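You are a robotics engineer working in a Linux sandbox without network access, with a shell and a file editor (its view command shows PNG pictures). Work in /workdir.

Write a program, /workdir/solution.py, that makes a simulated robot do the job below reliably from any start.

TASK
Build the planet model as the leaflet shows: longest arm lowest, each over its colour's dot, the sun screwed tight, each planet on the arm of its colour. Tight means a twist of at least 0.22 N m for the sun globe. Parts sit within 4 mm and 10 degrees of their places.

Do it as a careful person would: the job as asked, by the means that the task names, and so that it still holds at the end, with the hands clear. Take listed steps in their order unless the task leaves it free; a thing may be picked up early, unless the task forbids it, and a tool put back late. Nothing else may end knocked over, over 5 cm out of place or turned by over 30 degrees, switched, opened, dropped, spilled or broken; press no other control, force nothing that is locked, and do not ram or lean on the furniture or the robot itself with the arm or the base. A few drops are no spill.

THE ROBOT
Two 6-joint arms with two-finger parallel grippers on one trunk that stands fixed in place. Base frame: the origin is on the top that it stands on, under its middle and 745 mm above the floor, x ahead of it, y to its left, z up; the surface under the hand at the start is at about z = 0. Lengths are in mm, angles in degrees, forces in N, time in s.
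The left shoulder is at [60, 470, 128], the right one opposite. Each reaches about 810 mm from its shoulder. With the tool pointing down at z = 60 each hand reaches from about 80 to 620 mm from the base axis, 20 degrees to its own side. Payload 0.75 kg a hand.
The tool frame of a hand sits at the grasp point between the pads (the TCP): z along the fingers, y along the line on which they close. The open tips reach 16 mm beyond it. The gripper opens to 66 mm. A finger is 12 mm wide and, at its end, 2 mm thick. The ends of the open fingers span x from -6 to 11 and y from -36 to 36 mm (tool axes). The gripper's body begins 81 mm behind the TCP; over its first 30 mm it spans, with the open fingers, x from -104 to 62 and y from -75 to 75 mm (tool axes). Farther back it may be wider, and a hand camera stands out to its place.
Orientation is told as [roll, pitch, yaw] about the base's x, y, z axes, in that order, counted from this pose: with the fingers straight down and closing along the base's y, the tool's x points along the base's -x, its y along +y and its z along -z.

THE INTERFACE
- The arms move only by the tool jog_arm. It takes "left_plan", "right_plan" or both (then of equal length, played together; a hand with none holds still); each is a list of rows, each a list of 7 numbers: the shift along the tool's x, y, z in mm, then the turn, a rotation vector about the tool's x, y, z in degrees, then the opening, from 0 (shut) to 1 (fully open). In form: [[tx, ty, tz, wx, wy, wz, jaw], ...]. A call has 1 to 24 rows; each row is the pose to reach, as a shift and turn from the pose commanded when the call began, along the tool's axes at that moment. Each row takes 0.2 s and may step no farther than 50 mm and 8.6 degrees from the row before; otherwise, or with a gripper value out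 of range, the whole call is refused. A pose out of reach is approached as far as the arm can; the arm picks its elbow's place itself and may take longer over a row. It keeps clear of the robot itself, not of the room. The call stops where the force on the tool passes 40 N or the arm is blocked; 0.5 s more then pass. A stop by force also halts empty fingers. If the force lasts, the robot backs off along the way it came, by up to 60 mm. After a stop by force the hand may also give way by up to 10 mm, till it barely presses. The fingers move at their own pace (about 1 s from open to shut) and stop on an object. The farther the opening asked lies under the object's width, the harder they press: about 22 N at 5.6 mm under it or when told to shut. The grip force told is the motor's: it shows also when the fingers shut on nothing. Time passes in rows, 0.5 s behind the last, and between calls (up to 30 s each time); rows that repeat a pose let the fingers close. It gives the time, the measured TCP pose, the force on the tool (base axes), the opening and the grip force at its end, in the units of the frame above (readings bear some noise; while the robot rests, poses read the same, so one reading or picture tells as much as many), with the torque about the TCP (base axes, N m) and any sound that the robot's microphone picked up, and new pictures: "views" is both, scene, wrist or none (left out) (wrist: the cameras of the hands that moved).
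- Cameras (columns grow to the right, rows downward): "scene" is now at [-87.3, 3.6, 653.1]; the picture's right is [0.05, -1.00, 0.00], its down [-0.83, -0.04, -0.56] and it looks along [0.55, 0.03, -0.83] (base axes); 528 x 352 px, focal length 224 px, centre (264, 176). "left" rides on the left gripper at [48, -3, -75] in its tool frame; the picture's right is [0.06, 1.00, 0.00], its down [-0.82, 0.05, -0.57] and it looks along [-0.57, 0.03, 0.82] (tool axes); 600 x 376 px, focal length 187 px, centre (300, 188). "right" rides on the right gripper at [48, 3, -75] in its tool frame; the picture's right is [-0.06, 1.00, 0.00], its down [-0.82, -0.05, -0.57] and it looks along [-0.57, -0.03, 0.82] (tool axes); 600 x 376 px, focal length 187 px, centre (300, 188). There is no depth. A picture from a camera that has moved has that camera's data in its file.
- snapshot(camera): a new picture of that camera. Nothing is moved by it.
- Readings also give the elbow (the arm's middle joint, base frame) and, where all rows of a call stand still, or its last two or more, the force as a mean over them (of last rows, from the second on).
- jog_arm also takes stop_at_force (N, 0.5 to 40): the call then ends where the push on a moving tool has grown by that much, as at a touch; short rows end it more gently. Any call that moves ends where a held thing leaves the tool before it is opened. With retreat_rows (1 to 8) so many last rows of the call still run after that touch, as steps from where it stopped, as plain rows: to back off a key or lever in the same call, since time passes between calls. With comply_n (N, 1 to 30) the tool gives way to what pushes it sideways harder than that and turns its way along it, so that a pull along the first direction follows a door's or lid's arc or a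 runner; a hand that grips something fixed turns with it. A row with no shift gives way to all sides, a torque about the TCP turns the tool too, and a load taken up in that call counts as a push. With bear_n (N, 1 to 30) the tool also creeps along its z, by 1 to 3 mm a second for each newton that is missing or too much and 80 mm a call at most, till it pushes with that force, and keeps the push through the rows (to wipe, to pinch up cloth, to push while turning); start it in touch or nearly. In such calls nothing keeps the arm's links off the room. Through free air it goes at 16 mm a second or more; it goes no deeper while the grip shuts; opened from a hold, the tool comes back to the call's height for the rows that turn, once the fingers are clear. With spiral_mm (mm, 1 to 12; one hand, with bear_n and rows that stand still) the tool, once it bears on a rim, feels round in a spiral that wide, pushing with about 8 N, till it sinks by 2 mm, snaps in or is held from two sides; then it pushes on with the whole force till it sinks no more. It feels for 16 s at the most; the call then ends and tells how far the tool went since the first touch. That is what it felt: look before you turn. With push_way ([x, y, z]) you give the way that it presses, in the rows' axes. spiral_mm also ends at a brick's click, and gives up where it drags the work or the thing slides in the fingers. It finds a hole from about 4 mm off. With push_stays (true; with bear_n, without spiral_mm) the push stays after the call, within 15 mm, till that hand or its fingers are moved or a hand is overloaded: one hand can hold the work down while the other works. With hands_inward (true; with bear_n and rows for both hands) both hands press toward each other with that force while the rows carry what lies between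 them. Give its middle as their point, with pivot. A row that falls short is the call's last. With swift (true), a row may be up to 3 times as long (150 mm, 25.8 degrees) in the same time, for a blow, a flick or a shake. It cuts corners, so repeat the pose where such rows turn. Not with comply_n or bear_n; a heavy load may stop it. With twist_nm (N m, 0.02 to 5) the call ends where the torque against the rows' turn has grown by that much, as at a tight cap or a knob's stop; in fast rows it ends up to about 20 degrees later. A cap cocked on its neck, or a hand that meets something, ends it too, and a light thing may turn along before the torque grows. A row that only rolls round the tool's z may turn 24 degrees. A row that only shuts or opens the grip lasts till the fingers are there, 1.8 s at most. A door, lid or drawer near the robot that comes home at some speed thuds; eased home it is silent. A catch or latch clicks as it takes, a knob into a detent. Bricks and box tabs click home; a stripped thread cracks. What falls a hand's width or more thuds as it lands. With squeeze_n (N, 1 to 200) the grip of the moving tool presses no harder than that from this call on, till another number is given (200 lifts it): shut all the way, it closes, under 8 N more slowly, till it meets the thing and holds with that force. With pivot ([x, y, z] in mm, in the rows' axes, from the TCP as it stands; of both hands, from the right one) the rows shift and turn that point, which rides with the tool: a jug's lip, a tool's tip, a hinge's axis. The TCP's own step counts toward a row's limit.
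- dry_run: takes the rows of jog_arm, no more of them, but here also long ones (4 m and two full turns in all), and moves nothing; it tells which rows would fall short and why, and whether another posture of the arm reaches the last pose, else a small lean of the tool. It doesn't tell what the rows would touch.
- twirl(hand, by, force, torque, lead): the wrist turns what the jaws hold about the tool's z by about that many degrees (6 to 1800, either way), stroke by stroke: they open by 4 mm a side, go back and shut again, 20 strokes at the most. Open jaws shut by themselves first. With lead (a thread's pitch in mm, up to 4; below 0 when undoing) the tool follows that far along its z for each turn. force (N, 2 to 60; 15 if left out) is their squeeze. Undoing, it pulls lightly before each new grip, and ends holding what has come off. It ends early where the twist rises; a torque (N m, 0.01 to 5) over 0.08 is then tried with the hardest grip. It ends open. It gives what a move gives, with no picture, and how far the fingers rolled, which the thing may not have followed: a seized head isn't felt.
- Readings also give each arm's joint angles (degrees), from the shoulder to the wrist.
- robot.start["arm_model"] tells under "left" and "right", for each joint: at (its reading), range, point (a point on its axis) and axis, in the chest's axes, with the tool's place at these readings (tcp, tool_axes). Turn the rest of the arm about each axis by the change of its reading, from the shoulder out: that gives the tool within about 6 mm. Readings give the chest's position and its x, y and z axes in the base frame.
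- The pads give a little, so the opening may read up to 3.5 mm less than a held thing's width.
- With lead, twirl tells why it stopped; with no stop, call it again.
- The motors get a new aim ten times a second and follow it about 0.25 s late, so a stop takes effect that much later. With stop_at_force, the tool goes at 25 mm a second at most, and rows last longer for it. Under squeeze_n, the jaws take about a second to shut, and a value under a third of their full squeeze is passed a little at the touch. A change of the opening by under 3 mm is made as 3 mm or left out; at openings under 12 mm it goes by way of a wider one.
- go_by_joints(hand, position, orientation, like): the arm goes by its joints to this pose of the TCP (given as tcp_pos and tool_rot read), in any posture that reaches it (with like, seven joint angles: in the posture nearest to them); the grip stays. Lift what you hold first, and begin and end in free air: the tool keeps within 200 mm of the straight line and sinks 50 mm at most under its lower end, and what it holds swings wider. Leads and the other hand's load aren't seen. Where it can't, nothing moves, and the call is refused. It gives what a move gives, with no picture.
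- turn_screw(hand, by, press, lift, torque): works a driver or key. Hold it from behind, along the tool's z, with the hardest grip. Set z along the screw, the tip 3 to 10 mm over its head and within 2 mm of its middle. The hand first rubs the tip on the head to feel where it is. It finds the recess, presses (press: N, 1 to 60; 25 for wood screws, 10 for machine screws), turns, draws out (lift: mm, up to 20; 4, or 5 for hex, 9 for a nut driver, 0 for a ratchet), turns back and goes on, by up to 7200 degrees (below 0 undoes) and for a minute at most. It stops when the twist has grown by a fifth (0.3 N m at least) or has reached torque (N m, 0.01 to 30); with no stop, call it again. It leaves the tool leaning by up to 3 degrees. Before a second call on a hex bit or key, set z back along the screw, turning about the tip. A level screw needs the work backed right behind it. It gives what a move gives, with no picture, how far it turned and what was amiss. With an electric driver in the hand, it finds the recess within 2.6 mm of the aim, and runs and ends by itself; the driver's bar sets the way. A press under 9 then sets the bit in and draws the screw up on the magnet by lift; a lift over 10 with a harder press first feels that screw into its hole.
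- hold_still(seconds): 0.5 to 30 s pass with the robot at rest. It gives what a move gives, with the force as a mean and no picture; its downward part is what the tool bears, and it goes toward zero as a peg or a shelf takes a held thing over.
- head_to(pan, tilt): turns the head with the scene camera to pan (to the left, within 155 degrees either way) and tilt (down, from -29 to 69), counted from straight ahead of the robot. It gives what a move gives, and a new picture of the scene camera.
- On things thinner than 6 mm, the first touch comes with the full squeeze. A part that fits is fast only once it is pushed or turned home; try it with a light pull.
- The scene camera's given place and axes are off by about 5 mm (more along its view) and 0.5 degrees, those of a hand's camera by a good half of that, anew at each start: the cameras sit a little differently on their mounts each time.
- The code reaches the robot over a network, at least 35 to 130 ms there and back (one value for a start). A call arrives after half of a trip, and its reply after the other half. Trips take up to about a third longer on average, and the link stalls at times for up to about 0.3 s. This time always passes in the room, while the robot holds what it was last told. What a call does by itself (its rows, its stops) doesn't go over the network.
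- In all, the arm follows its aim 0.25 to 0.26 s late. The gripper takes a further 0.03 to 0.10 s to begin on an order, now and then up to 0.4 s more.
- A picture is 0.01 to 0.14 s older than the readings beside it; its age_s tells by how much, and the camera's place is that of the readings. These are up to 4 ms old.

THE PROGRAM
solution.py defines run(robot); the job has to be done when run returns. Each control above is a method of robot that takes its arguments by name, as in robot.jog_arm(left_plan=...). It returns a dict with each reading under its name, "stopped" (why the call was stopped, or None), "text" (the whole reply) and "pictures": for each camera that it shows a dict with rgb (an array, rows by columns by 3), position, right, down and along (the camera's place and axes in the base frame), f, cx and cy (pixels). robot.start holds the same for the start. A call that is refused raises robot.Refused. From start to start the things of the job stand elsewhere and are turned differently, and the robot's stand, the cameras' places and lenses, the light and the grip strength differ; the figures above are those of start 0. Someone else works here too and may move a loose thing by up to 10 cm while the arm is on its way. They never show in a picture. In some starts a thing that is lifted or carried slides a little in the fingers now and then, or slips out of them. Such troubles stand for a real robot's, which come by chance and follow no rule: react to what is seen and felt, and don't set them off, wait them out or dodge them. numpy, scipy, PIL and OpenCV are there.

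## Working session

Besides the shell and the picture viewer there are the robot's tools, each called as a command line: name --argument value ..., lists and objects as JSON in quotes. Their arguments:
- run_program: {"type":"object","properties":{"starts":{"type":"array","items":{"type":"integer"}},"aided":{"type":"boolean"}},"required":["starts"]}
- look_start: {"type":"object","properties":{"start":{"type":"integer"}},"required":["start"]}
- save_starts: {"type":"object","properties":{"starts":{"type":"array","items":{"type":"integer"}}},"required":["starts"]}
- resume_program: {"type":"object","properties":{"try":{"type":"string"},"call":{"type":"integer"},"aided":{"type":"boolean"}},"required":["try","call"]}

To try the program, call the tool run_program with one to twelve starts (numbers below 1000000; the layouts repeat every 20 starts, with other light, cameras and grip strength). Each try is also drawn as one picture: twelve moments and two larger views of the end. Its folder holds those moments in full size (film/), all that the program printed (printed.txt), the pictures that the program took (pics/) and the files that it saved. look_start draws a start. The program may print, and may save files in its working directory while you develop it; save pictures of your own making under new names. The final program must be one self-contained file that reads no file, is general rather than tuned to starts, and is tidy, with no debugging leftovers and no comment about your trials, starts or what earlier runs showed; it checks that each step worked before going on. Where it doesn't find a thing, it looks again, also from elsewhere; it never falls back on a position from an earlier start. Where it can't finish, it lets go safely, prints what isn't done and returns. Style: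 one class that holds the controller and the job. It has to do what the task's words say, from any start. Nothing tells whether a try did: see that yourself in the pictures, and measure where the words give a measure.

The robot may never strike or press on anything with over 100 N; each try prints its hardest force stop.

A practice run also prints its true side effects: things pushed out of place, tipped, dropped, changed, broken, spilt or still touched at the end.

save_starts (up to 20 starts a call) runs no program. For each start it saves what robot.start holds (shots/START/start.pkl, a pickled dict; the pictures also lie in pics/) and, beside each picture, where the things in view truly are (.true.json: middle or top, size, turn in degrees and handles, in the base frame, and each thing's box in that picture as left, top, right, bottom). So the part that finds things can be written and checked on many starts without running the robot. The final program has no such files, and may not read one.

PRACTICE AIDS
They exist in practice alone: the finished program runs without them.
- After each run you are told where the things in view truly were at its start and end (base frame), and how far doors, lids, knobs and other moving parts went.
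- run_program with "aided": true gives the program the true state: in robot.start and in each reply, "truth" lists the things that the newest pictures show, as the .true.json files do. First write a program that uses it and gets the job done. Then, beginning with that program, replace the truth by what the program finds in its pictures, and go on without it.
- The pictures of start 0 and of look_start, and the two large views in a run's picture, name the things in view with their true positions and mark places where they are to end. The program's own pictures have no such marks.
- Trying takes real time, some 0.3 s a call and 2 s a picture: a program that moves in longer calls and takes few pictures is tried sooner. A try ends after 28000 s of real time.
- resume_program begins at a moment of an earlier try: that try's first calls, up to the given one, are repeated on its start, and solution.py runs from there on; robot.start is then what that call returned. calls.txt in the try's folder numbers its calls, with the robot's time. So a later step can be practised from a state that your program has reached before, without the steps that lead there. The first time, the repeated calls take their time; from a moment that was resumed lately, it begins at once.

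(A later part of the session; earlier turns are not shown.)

run_program --starts '[0]' --aided true

```text
start 0: the program ran to its end; ended at 37 s after 19 calls; force stops 0; side effects: none; picture: runs/003_start0/film.png
truly, at the start (base frame, mm): planet model base middle [354.0, 97.0, 60.0], turned -38.0 degrees; purple planet arm middle [302.0, 352.0, 55.0], turned 1.0 degrees; neptune globe middle [364.0, -173.0, 27.0], turned 107.0 degrees; teal planet arm middle [292.0, 468.0, 50.0], turned 1.0 degrees; uranus globe middle [183.0, -440.0, 10.0], turned -36.0 degrees; yellow planet arm middle [286.0, 294.0, 44.0], turned 1.0 degrees; saturn globe middle [340.0, -265.0, 33.0], turned 180.0 degrees; orange planet arm middle [277.0, 410.0, 39.0], turned 1.0 degrees; jupiter globe middle [422.0, -147.0, 34.0], turned 142.0 degrees; red planet arm middle [443.0, 412.0, 33.0], turned -179.0 degrees; mars globe middle [255.0, -298.0, 23.0], turned -67.0 degrees; blue planet arm middle [451.0, 296.0, 28.0], turned -179.0 degrees; earth globe middle [340.0, -345.0, 27.0], turned 180.0 degrees; white planet arm middle [455.0, 470.0, 22.0], turned -179.0 degrees; venus globe middle [191.0, -185.0, 25.0], turned 175.0 degrees; grey planet arm middle [463.0, 354.0, 17.0], turned -179.0 degrees
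truly, at the end (base frame, mm): planet model base middle [354.0, 97.0, 60.0], turned -38.0 degrees; purple planet arm middle [302.0, 352.0, 55.0], turned 1.0 degrees; neptune globe middle [364.0, -173.0, 27.0], turned 107.0 degrees; teal planet arm middle [292.0, 468.0, 50.0], turned 1.0 degrees; uranus globe middle [183.0, -440.0, 10.0], turned -36.0 degrees; yellow planet arm middle [286.0, 294.0, 44.0], turned 1.0 degrees; saturn globe middle [340.0, -265.0, 33.0], turned 180.0 degrees; orange planet arm middle [277.0, 410.0, 39.0], turned 1.0 degrees; jupiter globe middle [422.0, -147.0, 34.0], turned 142.0 degrees; red planet arm middle [443.0, 412.0, 33.0], turned -179.0 degrees; mars globe middle [255.0, -298.0, 23.0], turned -67.0 degrees; blue planet arm middle [451.0, 296.0, 28.0], turned -179.0 degrees; earth globe middle [340.0, -345.0, 27.0], turned 180.0 degrees; white planet arm middle [455.0, 470.0, 22.0], turned -179.0 degrees; venus globe middle [191.0, -185.0, 25.0], turned 175.0 degrees; grey planet arm middle [463.0, 354.0, 17.0], turned -179.0 degrees
': 'neptune globe', 'centre': [364.0, -173.0, 27.0], 'size': [27.0, 25.0, 39.0], 'yaw': 107.0, 'tilt': 0, 'foot_top_z': [8.0, 47.0]}, {'name': 'teal planet arm', 'centre': [292.0, 468.0, 50.0], 'size': [158.0, 28.0, 84.0], 'yaw': 1.0, 'tilt': 0, 'foot_top_z': [8.0, 92.0]}, {'name': 'uranus globe', 'centre': [183.0, -440.0, 10.0], 'size': [28.0, 26.0, 40.0], 'yaw': -36.0, 'tilt': 66, 'foot_top_z': [-13.0, 34.0]}, {'name': 'yellow planet arm', 'centre': [286.0, 294.0, 44.0], 'size': [142.0, 28.0, 72.0], 'yaw': 1.0, 'tilt': 0, 'foot_top_z': [8.0, 81.0]}, {'name': 'saturn globe', 'centre': [340.0, -265.0, 33.0], 'size': [54.0, 54.0, 45.0], 'yaw': 180.0, 'tilt': 0, 'foot_top_z': [10.0, 55.0]}, {'name':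 'orange planet arm', 'centre': [277.0, 410.0, 39.0], 'size': [126.0, 28.0, 61.0], 'yaw': 1.0, 'tilt': 0, 'foot_top_z': [8.0, 69.0]}, {'name': 'jupiter globe', 'centre': [422.0, -147.0, 34.0], 'size': [39.0, 37.0, 51.0], 'yaw': 142.0, 'tilt': 0, 'foot_top_z': [8.0, 59.0]}, {'name': 'red planet arm', 'centre': [443.0, 412.0, 33.0], 'size': [110.0, 28.0, 50.0], 'yaw': -179.0, 'tilt': 0, 'foot_top_z': [8.0, 58.0]}, {'name': 'mars globe', 'centre': [255.0, -298.0, 23.0], 'size': [18.0, 17.0, 30.0], 'yaw': -67.0, 'tilt': 0, 'foot_top_z': [8.0, 38.0]}, {'name': 'blue planet arm', 'centre': [451.0, 296.0, 28.0], 'size': [97.0, 28.0, 39.0], 'yaw': -179.0, 'tilt': 0, 'foot_top_z': [8.0, 47.0]}, {'name': 'earth globe', 'centre': [340.0, -345.0, 27.0], 'size': [23.0, 22.0, 35.0], 'yaw': 180.0, 'tilt': 0, 'foot_top_z': [10.0, 45.0]}, {'name': 'white planet arm', 'centre': [455.0, 470.0, 22.0], 'size': [84.0, 28.0, 28.0], 'yaw': -179.0, 'tilt': 0, 'foot_top_z': [8.0, 36.0]}, {'name': 'venus globe', 'centre': [191.0, -185.0, 25.0], 'size': [22.0, 21.0, 34.0], 'yaw': 175.0, 'tilt': 0, 'foot_top_z': [8.0, 42.0]}, {'name': 'grey planet arm', 'centre': [463.0, 354.0, 17.0], 'size': [71.0, 28.0, 17.0], 'yaw': -179.0, 'tilt': 0, 'foot_top_z': [8.0, 25.0]}]
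right [ 400. -330.   90.] [0, 0, 0] -> [397.4, -330.7, 93.5] [0.0, -0.2, -0.1] [-5.8, -1.6, 1.2] None 29.3
right [ 400. -190.   90.] [0, 0, 0] -> [399.7, -192.5, 90.7] [0.0, -0.3, -0.1] [-10.0, -8.7, -2.4] None 31.1
right [ 280. -270.   80.] [0, 0, 0] -> [283.2, -269.2, 75.0] [-0.8, 0.6, -0.2] [7.8, 6.7, -0.3] None 33.1
right [ 200. -270.   70.] [0, 0, 0] -> [202.0, -272.0, 66.0] [-0.9, 0.2, -0.2] [6.2, 7.7, -1.5] None 34.7
right [ 300. -270.  200.] [0, 0, 0] -> [298.7, -270.5, 201.5] [0.0, -0.6, -0.1] [-5.5, -4.9, -4.3] None 36.7
```

```bash
cd /workdir; ls runs/003_start0 runs/003_start0/*/; cut -c1-400 runs/003_start0/printed.txt; cat runs/003_start0/calls.txt | cut -c1-200 | head -5
```

```text
runs/003_start0:
calls.txt
film
film.png
pics
printed.txt
solution.py

runs/003_start0/film/:
00_0s.png
01_6s.png
02_6s.png
03_11s.png
04_17s.png
05_17s.png
06_22s.png
07_22s.png
08_28s.png
09_33s.png
10_33s.png
11_37s.png

runs/003_start0/pics/:
000_left.json
000_left.png
000_right.json
000_right.png
000_scene.json
000_scene.png
002_left.json
002_left.png
003_left.json
003_left.png
006_left.json
006_left.png
009_left.json
009_left.png
010_left.json
010_left.png
013_left.json
013_left.png
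014_left.json
014_left.png
015_left.json
015_left.png
018_right.json
018_right.png
020_right.json
020_right.png
021_right.json
021_right.png
022_right.json
022_right.png
024_right.json
024_right.png
/workdir/runs/003_start0 ['.link', 'solution.py', 'printed.txt', 'pics'] True 3.13.15 (main, Aug  5 2026, 12:25:43) [GCC 15.3.0] 2
4.12.0 1.16.1 2.3.5
[{'name': 'planet model base', 'centre': [354.0, 97.0, 60.0], 'size': [200.0, 200.0, 119.0], 'yaw': -38.0, 'tilt': 0, 'foot_top_z': [0.0, 119.0]}, {'name': 'purple planet arm', 'centre': [302.0, 352.0, 55.0], 'size': [174.0, 28.0, 95.0], 'yaw': 1.0, 'tilt': 0, 'foot_top_z': [8.0, 103.0]}, {'name': 'neptune globe', 'centre': [364.0, -173.0, 27.0], 'size': [27.0, 25.0, 39.0], 'yaw': 107.0, 'tilt': 0
left [399. 500. 280.] [0, 0, 0] -> [401.4, 501.0, 271.4] [0.0, 1.7, -0.2] [0.2, 1.1, -7.0] None 1.8
left [330. 380. 170.] [0, 0, 0] -> [332.6, 379.8, 165.6] [0.8, 0.9, -0.2] [10.9, -1.4, 2.9] None 4.0
t: 4.0
left_tcp_pos: [332.6, 379.8, 165.6]
left_tool_rot: [0.8, 0.9, -0.2]
left_force: [10.9, -1.4, 2.9]
left_mean force: [10.39, -2.99, 2.6]
left_ft_torque: [0.04, 0.31, -0.02]
left_gripper_width: 66.0
left_grasp_force: 0.0
left_joint angles: [18.6, -11.5, 0.0, 114.7, -0.5, 77.9, 18.5]
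left_elbow: [59.2, 470.1, 433.8]
right_tcp_pos: [374.6, -366.8, 300.8]
right_tool_rot: [-0.3, 0.5, 0.2]
right_force: [0.9, -0.5, 1.1]
right_mean force: [1.78, 0.18, 1.64]
right_ft_torque: [0.08, 0.06, 0.02]
right_gripper_width: 66.0
right_grasp_force: 0.0
right_joint angles: [18.2, -3.5, 0.0, 80.1, -0.1, 104.0, 17.9]
right_elbow: [98.9, -457.2, 431.1]
left joints allow a turn about the tool's z of: [190.0, -150.0]
chest position: [0.1, -0.2, 128.1]
chest axes: [[1.0, 0.0, 0.0], [0.0, 1.0, 0.0], [0.0, 0.0, 1.0]]
head pan, tilt: [2.8, 56.3]
[{'name': 'planet model base', 'centre': [354.0, 97.0, 60.0], 'size': [200.0, 200.0, 119.0], 'yaw': -38.0, 'tilt': 0, 'foot_top_z': [0.0, 119.0]}, {'name': 'purple planet arm', 'centre': [302.0, 352.0, 55.0], 'size': [174.0, 28.0, 95.0], 'yaw': 1.0, 'tilt': 0, 'foot_top_z': [8.0, 103.0]}, {'name': 'neptune globe', 'centre': [364.0, -173.0, 27.0], 'size': [27.0, 25.0, 39.0], 'yaw': 107.0, 'tilt': 0
left [400. 380. 100.] [0, 0, 0] -> [396.7, 380.5, 100.2] [0.5, 0.2, -0.1] [-9.7, 2.1, 0.1] None 5.5
left [400. 380. 170.] [0, 0, 0] -> [401.4, 379.4, 156.9] [0.9, 1.7, 0.0] [0.0, -0.1, -7.3] None 6.9
left [200. 380.  60.] [0, 0, 0] -> [202.3, 379.7, 59.1] [0.9, 0.1, 0.1] [8.5, -3.9, 0.6] None 9.3
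left [200. 380. 200.] [0, 0, 0] -> [198.3, 380.9, 193.9] [1.2, 0.3, 0.0] [0.4, -1.0, -6.8] None 11.1
left [330.  97. 200.] [0, 0, 0] -> [328.2, 98.3, 196.6] [1.0, -0.3, 0.0] [-9.1, 13.7, -6.7] None 13.9
left [300.  97. 130.] [0, 0, 0] -> [301.1, 98.8, 113.7] [2.4, 0.5, 0.0] [8.0, -12.9, 0.5] None 15.5
left [330.  97. 220.] [0, 0, 0] -> [327.2, 96.4, 215.1] [1.0, -0.4, 0.0] [-9.8, 11.7, -7.5] None 17.1
left [470.  97. 200.] [0, -25, 0] -> [466.0, 96.7, 197.0] [1.4, -24.6, -0.4] [-11.0, 13.6, -4.3] None 19.1
left [500. 160. 160.] [0, -25, 0] -> [501.5, 159.3, 141.0] [2.5, -23.9, -0.9] [13.3, -12.1, 1.3] None 20.7
left [500.   0. 160.] [0, -25, 0] -> [498.8, 28.0, 154.5] [1.1, -25.2, -0.3] [-6.8, 8.4, -0.2] None 22.3
left [400. 300. 260.] [0, 0, 0] -> [402.9, 325.0, 249.9] [1.2, 0.4, 0.0] [12.2, -6.4, 4.1] None 25.4
right [ 330. -270.  150.] [0, 0, 0] -> [330.8, -271.3, 156.4] [0.3, -0.7, 0.0] [1.2, 0.4, 5.8] None 27.5
[{'name': 'planet model base', 'centre': [354.0, 97.0, 60.0], 'size': [200.0, 200.0, 119.0], 'yaw': -38.0, 'tilt': 0, 'foot_top_z': [0.0, 119.0]}, {'name': 'purple planet arm', 'centre': [302.0, 352.0, 55.0], 'size': [174.0, 28.0, 95.0], 'yaw': 1.0, 'tilt': 0, 'foot_top_z': [8.0, 103.0]}, {'name': 'neptune globe', 'centre': [364.0, -173.0, 27.0], 'size': [27.0, 25.0, 39.0], 'yaw': 107.0, 'tilt': 0
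right [ 400. -330.   90.] [0, 0, 0] -> [397.4, -330.7, 93.5] [0.0, -0.2, -0.1] [-5.8, -1.6, 1.2] None 29.3
right [ 400. -190.   90.] [0, 0, 0] -> [399.7, -192.5, 90.7] [0.0, -0.3, -0.1] [-10.0, -8.7, -2.4] None 31.1
right [ 280. -270.   80.] [0, 0, 0] -> [283.2, -269.2, 75.0] [-0.8, 0.6, -0.2] [7.8, 6.7, -0.3] None 33.1
right [ 200. -270.   70.] [0, 0, 0] -> [202.0, -272.0, 66.0] [-0.9, 0.2, -0.2] [6.2, 7.7, -1.5] None 34.7
right [ 300. -270.  200.] [0, 0, 0] -> [298.7, -270.5, 201.5] [0.0, -0.6, -0.1] [-5.5, -4.9, -4.3] None 36.7
1 1.8 s jog_arm
2 4.0 s jog_arm
3 5.5 s jog_arm
4 6.9 s jog_arm
5 9.3 s jog_arm
```

View /workdir/runs/003_start0/film.png

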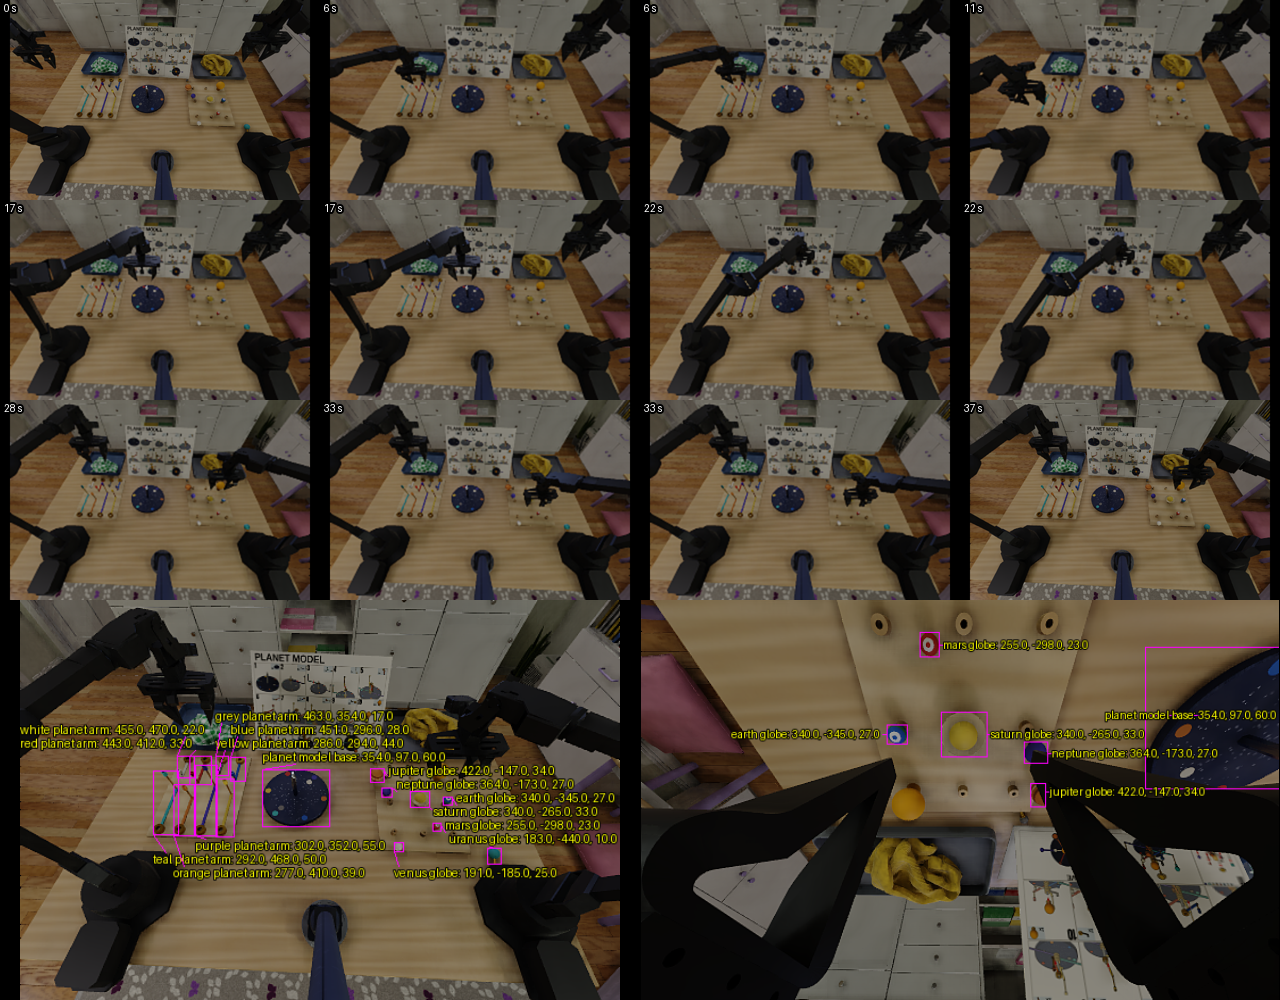

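```bash
cd /workdir; cat > mont.py <<'E'
import sys,cv2,numpy as np
# usage: mont.py out scale cols rot gamma files...
out,sc,cols,rot,gam=sys.argv[1],float(sys.argv[2]),int(sys.argv[3]),int(sys.argv[4]),float(sys.argv[5])
ims=[]
for f in sys.argv[6:]:
    crop=None
    if ':' in f: f,c=f.split(':'); crop=list(map(int,c.split(',')))
    im=cv2.imread(f)
    if crop: im=im[crop[1]:crop[3],crop[0]:crop[2]]
    if rot: im=im[::-1,::-1]
    im=(255*(im/255.)**gam).astype(np.uint8)
    im=cv2.resize(im,None,fx=sc,fy=sc,interpolation=cv2.INTER_CUBIC if sc>1 else cv2.INTER_AREA)
    cv2.putText(im,f.split('/')[-1][:-4],(3,14),0,0.5,(0,255,0),1)
    ims.append(im)
H=max(i.shape[0] for i in ims);W=max(i.shape[1] for i in ims)
ims=[cv2.copyMakeBorder(i,0,H-i.shape[0],0,W-i.shape[1],0) for i in ims]
while len(ims)%cols: ims.append(np.zeros_like(ims[0]))
cv2.imwrite(out,np.vstack([np.hstack(ims[i:i+cols]) for i in range(0,len(ims),cols)]))
E
P=runs/003_start0/pics; python3 mont.py tmp/a.png 1.4 2 1 0.75 $P/002_left.png $P/003_left.png $P/006_left.png $P/009_left.png $P/010_left.png $P/013_left.png;  python3 mont.py tmp/b.png 1.4 2 1 0.75 $P/014_left.png $P/018_right.png $P/020_right.png $P/021_right.png $P/022_right.png $P/024_right.png
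```

```text
(no output)
```

View /workdir/tmp/a.png

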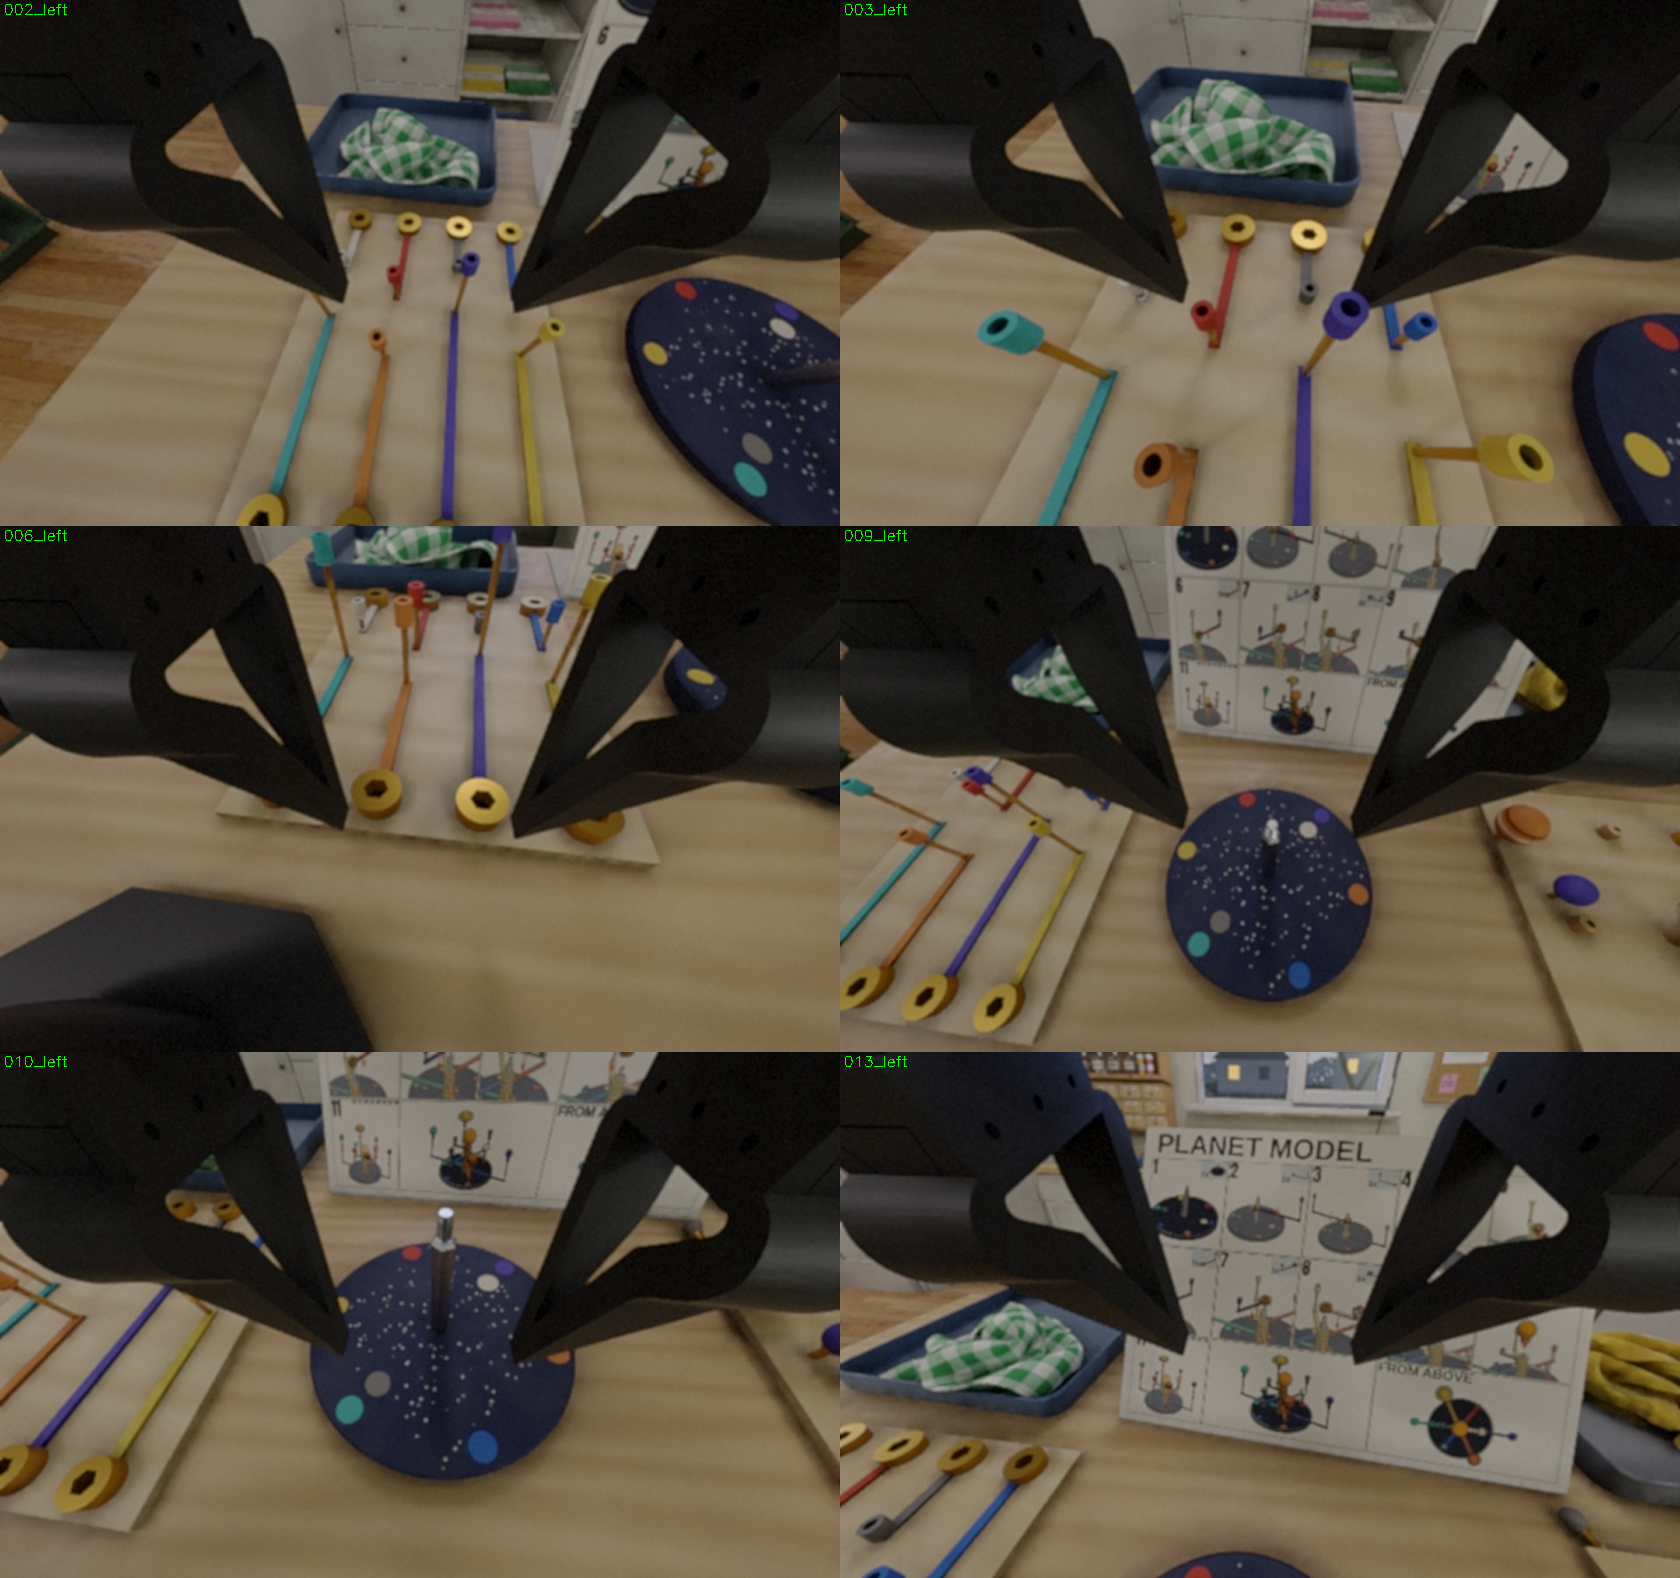

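View /workdir/tmp/b.png

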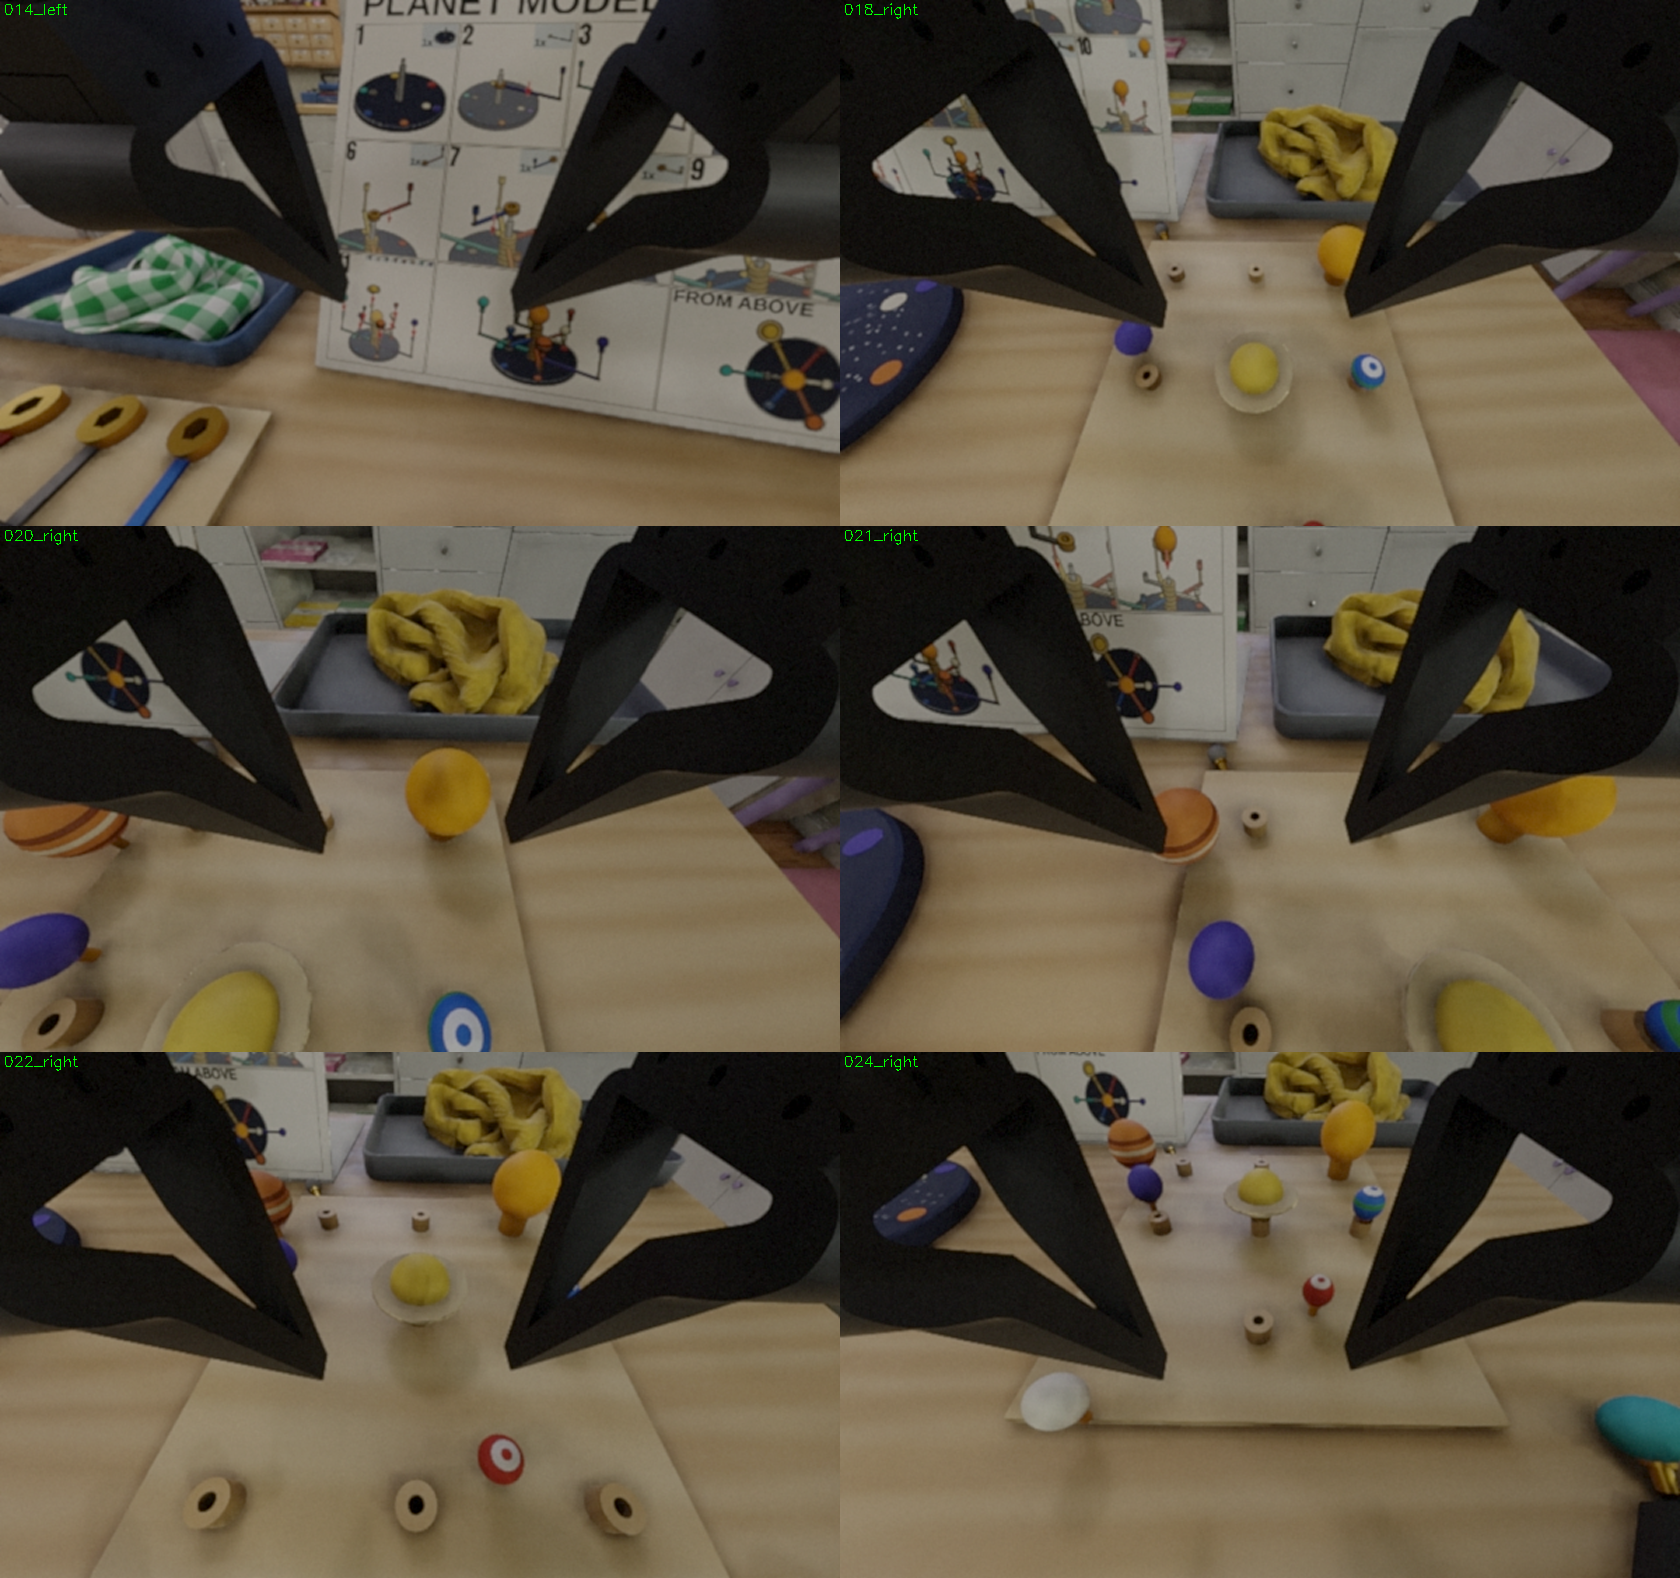

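```bash
cd /workdir; mkdir -p dev; cat > dev/ex.py <<'E'
import numpy as np, os, sys, pickle, time
from scipy.spatial.transform import Rotation as Rot
R0=np.diag([-1.,1,-1])
def rpy2R(r): return Rot.from_euler('xyz',r,degrees=True).as_matrix()@R0
def lean(az,tilt,spin=0):
    # fingers point toward azimuth az, tilted from the vertical; camera behind
    return Rot.from_euler('z',az,degrees=True).as_matrix()@Rot.from_euler('y',-tilt,degrees=True).as_matrix()@Rot.from_euler('z',spin,degrees=True).as_matrix()@R0
class C:
    def __init__(s,robot):
        s.r=robot; s.last=robot.start; s.log=[]
        s.cmd={h:(np.array(s.last[h+'_tcp_pos']),rpy2R(s.last[h+'_tool_rot'])) for h in('left','right')}
        s.jaw={'left':1,'right':1}; s.rec('start',None)
    def rec(s,tag,h):
        s.log.append(dict(tag=tag,h=h,cmd=dict(s.cmd),r=s.last,wall=time.time()))
    def rows(s,h,poses,views='none',tag='',**k):
        p0,Ra=s.cmd[h]; rows=[]
        for p,R in poses:
            rows.append([float(x) for x in list(Ra.T@(p-p0))+list(Rot.from_matrix(Ra.T@R).as_rotvec(degrees=True))+[s.jaw[h]]])
        s.last=s.r.jog_arm(**{h+'_plan':rows},views=views,**k)
        s.cmd[h]=poses[-1]; s.rec(tag,h)
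        l=s.last
        print(tag,h,np.round(poses[-1][0],1),'->',l[h+'_tcp_pos'],l[h+'_tool_rot'],l[h+'_force'],l[h+'_gripper_width'],l['stopped'],l['t'])
        return l
    def move(s,h,p,R=None,jaw=None,views='none',hold=1,step=35,tag='',**k):
        p0,Ra=s.cmd[h]
        R=Ra if R is None else (rpy2R(R) if np.ndim(R)==1 else R); p=np.array(p,float)
        if jaw is not None: s.jaw[h]=jaw
        w=Rot.from_matrix(Ra.T@R).as_rotvec()
        n=int(max(1,np.ceil(np.linalg.norm(p-p0)/step),np.ceil(np.degrees(np.linalg.norm(w))/8)))
        poses=[(p0+(p-p0)*i/n,Ra@Rot.from_rotvec(w*i/n).as_matrix()) for i in range(1,n+1)]+[(p,R)]*hold
        while len(poses)>24:
            s.rows(h,poses[:20],tag=tag); poses=poses[20:]
        return s.rows(h,poses,views,tag,**k)
    def save(s,name='log.pkl'): pickle.dump(s.log,open(name,'wb'))
E
cat > solution.py <<'E'
import sys; sys.path.insert(0,'/workdir/dev')
from ex import *
def run(robot):
    c=C(robot); h='left'
    B=np.array(robot.start['truth'][0]['centre']); B[2]=0
    c.move(h,[380,400,260],[0,0,0])
    az=np.degrees(np.arctan2(B[1]-470,B[0]-60))
    P=B+[0,0,170]
    c.move(h,P+[0,0,40],lean(az,10))
    c.move(h,P,views='wrist')
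    for ax in range(3):
        e=np.eye(3)[ax]
        for d in [2,4,6,8,10,12,14,12,10,8,6,4,2,0,-2,-4,-6,-8,-10,-12,-14,-12,-10,-8,-6,-4,-2,0]:
            c.move(h,P+e*d,tag=f'ax{ax}',hold=0,views='wrist' if d in(14,-14,0) else 'none')
    for i in range(3):
        c.last=robot.hold_still(seconds=2); c.rec('hold',h); print(c.last[h+'_tcp_pos'],c.last[h+'_tool_rot'])
    R=c.cmd[h][1]
    for ax in range(3):
        e=np.eye(3)[ax]
        for d in [1,2,3,4,3,2,1,0,-1,-2,-3,-4,-3,-2,-1,0]:
            c.move(h,P,R@Rot.from_rotvec(e*d,degrees=True).as_matrix(),tag=f'rot{ax}',hold=0,views='wrist' if d in(4,-4) else 'none')
    for sp in (-120,-60,0,60,120):
        c.move(h,P-[0,0,10],lean(az,10,sp),views='wrist',tag='spin')
    u=np.array([np.cos(np.radians(az)),np.sin(np.radians(az)),0])
    c.move(h,P,lean(az,10))
    c.move(h,P-u*20-[0,0,30],lean(az,30),views='wrist',tag='side')
    c.move(h,P-u*10-[0,0,60],lean(az,30),views='wrist',tag='side')
    c.move(h,P+u*10-[0,0,80],lean(az,30),views='wrist',tag='side')
    c.move(h,P+u*20-[0,0,80],lean(az,10),views='wrist',tag='side')
    c.move(h,P-u*40-[0,0,110],lean(az,10),views='wrist',tag='side')
    c.move(h,P-u*20,lean(az,10))
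    for j in (0.6,0.42,0.2,0):
        c.move(h,P-u*20,jaw=j,hold=5,views='wrist',tag='jaw')
    c.save()
E
```

```text
(no output)
```

run_program --starts '[0,5]' --aided true

```text
start 0: the program ran to its end; ended at 150 s after 154 calls; force stops 0; side effects: none; picture: runs/004_start0/film.png
truly, at the start (base frame, mm): planet model base middle [354.0, 97.0, 60.0], turned -38.0 degrees; purple planet arm middle [302.0, 352.0, 55.0], turned 1.0 degrees; neptune globe middle [364.0, -173.0, 27.0], turned 107.0 degrees; teal planet arm middle [292.0, 468.0, 50.0], turned 1.0 degrees; uranus globe middle [183.0, -440.0, 10.0], turned -36.0 degrees; yellow planet arm middle [286.0, 294.0, 44.0], turned 1.0 degrees; saturn globe middle [340.0, -265.0, 33.0], turned 180.0 degrees; orange planet arm middle [277.0, 410.0, 39.0], turned 1.0 degrees; jupiter globe middle [422.0, -147.0, 34.0], turned 142.0 degrees; red planet arm middle [443.0, 412.0, 33.0], turned -179.0 degrees; mars globe middle [255.0, -298.0, 23.0], turned -67.0 degrees; blue planet arm middle [451.0, 296.0, 28.0], turned -179.0 degrees; earth globe middle [340.0, -345.0, 27.0], turned 180.0 degrees; white planet arm middle [455.0, 470.0, 22.0], turned -179.0 degrees; venus globe middle [191.0, -185.0, 25.0], turned 175.0 degrees; grey planet arm middle [463.0, 354.0, 17.0], turned -179.0 degrees
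truly, at the end (base frame, mm): planet model base middle [354.0, 97.0, 60.0], turned -38.0 degrees; purple planet arm middle [302.0, 352.0, 55.0], turned 1.0 degrees; neptune globe middle [364.0, -173.0, 27.0], turned 107.0 degrees; teal planet arm middle [292.0, 468.0, 50.0], turned 1.0 degrees; uranus globe middle [183.0, -440.0, 10.0], turned -36.0 degrees; yellow planet arm middle [286.0, 294.0, 44.0], turned 1.0 degrees; saturn globe middle [340.0, -265.0, 33.0], turned 180.0 degrees; orange planet arm middle [277.0, 410.0, 39.0], turned 1.0 degrees; jupiter globe middle [422.0, -147.0, 34.0], turned 142.0 degrees; red planet arm middle [443.0, 412.0, 33.0], turned -179.0 degrees; mars globe middle [255.0, -298.0, 23.0], turned -67.0 degrees; blue planet arm middle [451.0, 296.0, 28.0], turned -179.0 degrees; earth globe middle [340.0, -345.0, 27.0], turned 180.0 degrees; white planet arm middle [455.0, 470.0, 22.0], turned -179.0 degrees; venus globe middle [191.0, -185.0, 25.0], turned 175.0 degrees; grey planet arm middle [463.0, 354.0, 17.0], turned -179.0 degrees
.  97. 170.] -> [353.6, 99.2, 165.8] [0.9, -9.3, -51.2] [-2.1, 4.0, -0.2] 66.0 None 111.8
rot2 left [354.  97. 170.] -> [353.6, 99.2, 165.8] [0.8, -9.3, -50.2] [-2.7, 4.4, -0.6] 66.0 None 112.6
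rot2 left [354.  97. 170.] -> [353.6, 99.2, 165.8] [0.6, -9.3, -49.1] [-3.7, 3.7, 1.1] 66.0 None 113.4
rot2 left [354.  97. 170.] -> [353.6, 99.2, 165.8] [0.4, -9.3, -48.0] [-2.6, 3.1, 0.0] 66.0 None 114.2
rot2 left [354.  97. 170.] -> [353.0, 98.9, 166.0] [0.3, -9.3, -48.6] [-2.7, 2.6, 0.6] 66.0 None 115.0
rot2 left [354.  97. 170.] -> [353.4, 99.2, 166.0] [0.7, -9.3, -49.6] [-3.4, 3.8, -0.4] 66.0 None 115.9
rot2 left [354.  97. 170.] -> [352.5, 98.4, 165.9] [0.6, -9.3, -50.7] [-2.1, 2.3, -1.0] 66.0 None 116.7
rot2 left [354.  97. 170.] -> [353.5, 99.2, 166.0] [1.0, -9.2, -51.5] [-6.4, 7.4, -3.1] 66.0 None 117.5
spin left [354.  97. 160.] -> [355.1, 97.7, 160.3] [8.2, 5.8, -171.1] [-0.8, 2.1, 2.9] 66.0 None 121.3
spin left [354.  97. 160.] -> [354.5, 97.7, 159.6] [9.0, -4.1, -112.2] [-0.9, 0.9, 2.9] 66.0 None 123.7
spin left [354.  97. 160.] -> [354.5, 98.3, 157.9] [1.0, -9.8, -51.9] [1.1, -1.0, 2.9] 66.0 None 126.1
spin left [354.  97. 160.] -> [354.4, 98.6, 157.4] [-7.9, -5.7, 8.5] [-4.2, 5.3, -0.7] 66.0 None 128.5
spin left [354.  97. 160.] -> [354.2, 98.8, 157.4] [-8.8, 3.8, 67.6] [-5.1, 6.9, -2.3] 66.0 None 130.9
 left [354.  97. 170.] -> [353.6, 98.8, 164.5] [0.9, -9.2, -51.7] [-1.1, 2.5, 0.8] 66.0 None 134.6
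side left [341.6 112.7 140. ] -> [342.1, 112.6, 125.4] [0.9, -28.0, -52.2] [7.5, -10.1, -0.2] 66.0 None 136.1
side left [347.8 104.9 110. ] -> [348.3, 105.6, 114.1] [0.9, -30.0, -52.3] [0.1, -0.9, 5.9] 66.0 None 137.1
side left [360.2  89.1  90. ] -> [358.0, 94.8, 86.4] [0.9, -29.0, -52.3] [-7.5, 8.0, 1.0] 66.0 None 138.1
side left [366.4  81.3  90. ] -> [365.7, 85.7, 87.1] [0.9, -9.5, -52.0] [-8.4, 11.3, -3.0] 66.0 None 139.4
side left [329.2 128.4  60. ] -> [328.6, 132.7, 45.7] [0.9, -7.8, -52.0] [8.6, -10.9, -1.2] 66.0 None 140.6
 left [341.6 112.7 170. ] -> [341.3, 115.4, 149.0] [1.0, -7.4, -51.8] [-0.3, 0.9, -6.3] 66.0 None 142.2
jaw left [341.6 112.7 170. ] -> [341.0, 115.2, 149.2] [0.9, -7.3, -51.8] [-0.6, 1.5, -6.9] 40.0 None 144.4
jaw left [341.6 112.7 170. ] -> [340.9, 115.1, 150.4] [1.1, -7.5, -51.8] [2.8, -3.4, -3.1] 27.9 None 146.4
jaw left [341.6 112.7 170. ] -> [340.7, 114.9, 150.4] [1.0, -7.5, -51.8] [2.6, -1.2, -4.8] 13.0 None 148.3
jaw left [341.6 112.7 170. ] -> [340.5, 114.7, 150.4] [0.9, -7.5, -51.8] [0.5, -1.3, -6.0] 0.0 None 150.3

start 5: the program ran to its end; ended at 159 s after 154 calls; force stops 0; side effects: none; picture: runs/004_start5/film.png
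truly, at the start (base frame, mm): planet model base middle [266.0, 121.0, 60.0], turned -116.0 degrees; purple planet arm middle [277.0, 426.0, 55.0], turned -2.0 degrees; neptune globe middle [440.0, -215.0, 29.0], turned 180.0 degrees; teal planet arm middle [274.0, 542.0, 50.0], turned -2.0 degrees; uranus globe middle [146.0, -215.0, 20.0], turned -24.0 degrees; yellow planet arm middle [258.0, 369.0, 44.0], turned -2.0 degrees; saturn globe middle [340.0, -215.0, 33.0], turned 180.0 degrees; orange planet arm middle [255.0, 485.0, 39.0], turned -2.0 degrees; jupiter globe middle [428.0, -86.0, 26.0], turned -2.0 degrees; red planet arm middle [421.0, 478.0, 33.0], turned 178.0 degrees; mars globe middle [144.0, -293.0, 15.0], turned -41.0 degrees; blue planet arm middle [395.0, 361.0, 28.0], turned -19.0 degrees; earth globe middle [340.0, -295.0, 27.0], turned 180.0 degrees; white planet arm middle [437.0, 535.0, 22.0], turned 178.0 degrees; venus globe middle [215.0, -314.0, 25.0], turned -129.0 degrees; grey planet arm middle [438.0, 419.0, 17.0], turned 178.0 degrees
truly, at the end (base frame, mm): planet model base middle [266.0, 121.0, 60.0], turned -116.0 degrees; purple planet arm middle [277.0, 426.0, 55.0], turned -2.0 degrees; neptune globe middle [440.0, -215.0, 29.0], turned 180.0 degrees; teal planet arm middle [274.0, 542.0, 50.0], turned -2.0 degrees; uranus globe middle [146.0, -215.0, 20.0], turned -24.0 degrees; yellow planet arm middle [258.0, 369.0, 44.0], turned -2.0 degrees; saturn globe middle [340.0, -215.0, 33.0], turned 180.0 degrees; orange planet arm middle [255.0, 485.0, 39.0], turned -2.0 degrees; jupiter globe middle [428.0, -86.0, 26.0], turned -2.0 degrees; red planet arm middle [421.0, 478.0, 33.0], turned 178.0 degrees; mars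 globe middle [144.0, -293.0, 15.0], turned -41.0 degrees; blue planet arm middle [395.0, 361.0, 28.0], turned -19.0 degrees; earth globe middle [340.0, -295.0, 27.0], turned 180.0 degrees; white planet arm middle [437.0, 535.0, 22.0], turned 178.0 degrees; venus globe middle [215.0, -314.0, 25.0], turned -129.0 degrees; grey planet arm middle [438.0, 419.0, 17.0], turned 178.0 degrees
> [265.1, 123.1, 164.1] [1.0, -9.1, -59.1] [-2.3, 3.9, -2.3] 65.9 None 119.0
rot2 left [266. 121. 170.] -> [265.1, 123.1, 164.1] [0.8, -9.1, -58.1] [-0.7, 3.4, -0.9] 65.9 None 119.9
rot2 left [266. 121. 170.] -> [265.1, 123.1, 164.1] [0.7, -9.1, -57.1] [-2.9, 3.1, -0.8] 65.9 None 120.7
rot2 left [266. 121. 170.] -> [265.1, 123.1, 164.1] [0.5, -9.1, -55.7] [-2.4, 3.1, -0.6] 65.9 None 121.5
rot2 left [266. 121. 170.] -> [265.3, 123.2, 164.1] [0.7, -9.1, -56.5] [-0.9, 1.4, 0.4] 65.9 None 122.4
rot2 left [266. 121. 170.] -> [265.6, 122.9, 164.2] [0.8, -9.2, -57.5] [0.2, 0.9, 1.5] 65.9 None 123.3
rot2 left [266. 121. 170.] -> [265.9, 122.4, 164.4] [1.0, -9.3, -58.3] [-0.3, 0.9, 3.1] 65.9 None 124.1
rot2 left [266. 121. 170.] -> [266.2, 122.7, 164.4] [1.2, -9.3, -59.2] [-3.9, 7.0, -3.9] 65.9 None 124.9
spin left [266. 121. 160.] -> [266.4, 121.3, 158.4] [7.8, 5.7, -178.9] [-1.1, -0.7, 3.7] 65.9 None 128.8
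spin left [266. 121. 160.] -> [266.6, 122.1, 157.0] [8.9, -3.6, -120.0] [1.5, -1.0, 3.6] 65.9 None 131.2
spin left [266. 121. 160.] -> [266.2, 122.2, 156.2] [1.1, -9.5, -59.9] [-1.9, 1.5, -0.6] 65.9 None 133.6
spin left [266. 121. 160.] -> [266.2, 122.7, 156.2] [-7.6, -5.7, 0.6] [-3.0, 6.3, -2.1] 65.9 None 136.1
spin left [266. 121. 160.] -> [266.2, 122.5, 155.7] [-8.8, 3.7, 60.1] [-1.0, 1.3, 0.6] 65.9 None 138.5
 left [266. 121. 170.] -> [265.2, 122.7, 162.1] [0.9, -8.8, -59.2] [-2.8, 5.9, -4.0] 65.9 None 142.3
side left [255.8 138.2 140. ] -> [256.0, 138.1, 128.5] [1.3, -28.0, -60.2] [4.8, -8.3, 0.2] 65.9 None 143.8
side left [260.9 129.6 110. ] -> [262.3, 129.2, 109.6] [1.3, -29.7, -60.3] [-0.7, -1.0, 4.9] 65.9 None 144.8
side left [271.1 112.4  90. ] -> [271.0, 116.1, 83.6] [1.2, -28.9, -60.3] [-5.6, 6.6, 1.2] 65.9 None 145.9
side left [276.2 103.8  90. ] -> [277.5, 107.6, 85.5] [1.0, -9.5, -59.7] [-4.3, 8.6, -1.1] 65.9 None 147.3
side left [245.7 155.4  60. ] -> [246.1, 158.8, 47.4] [1.0, -8.1, -59.8] [5.4, -8.7, -2.8] 65.9 None 148.5
 left [255.8 138.2 170. ] -> [255.7, 139.6, 154.4] [1.1, -7.8, -59.7] [1.2, -0.8, -5.6] 65.9 None 150.2
jaw left [255.8 138.2 170. ] -> [255.3, 140.0, 155.6] [1.1, -7.5, -59.7] [0.4, -0.1, -6.0] 40.0 None 152.4
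jaw left [255.8 138.2 170. ] -> [255.3, 140.0, 155.6] [1.1, -7.5, -59.7] [0.5, -1.1, -4.8] 28.1 None 154.4
jaw left [255.8 138.2 170. ] -> [255.3, 140.0, 155.7] [1.1, -7.5, -59.7] [1.7, -3.0, -2.2] 13.0 None 156.5
jaw left [255.8 138.2 170. ] -> [255.3, 140.0, 155.7] [1.1, -7.5, -59.7] [1.5, -3.7, -1.6] 0.0 None 158.5
```

```bash
cd /workdir; ls runs; python3 -c "import mujoco" ; python3 -c "import numba"; python3 -c "import matplotlib"; which gcc g++
```

```text
002_start1
003_start0
004_start0
004_start5Traceback (most recent call last):
  File "<string>", line 1, in <module>
    import numba
ModuleNotFoundError: No module named 'numba'
Traceback (most recent call last):
  File "<string>", line 1, in <module>
    import matplotlib
ModuleNotFoundError: No module named 'matplotlib'
which: no gcc in (/usr/local/sbin:/usr/local/bin:/usr/sbin:/usr/bin:/sbin:/bin)
which: no g++ in (/usr/local/sbin:/usr/local/bin:/usr/sbin:/usr/bin:/sbin:/bin)
```

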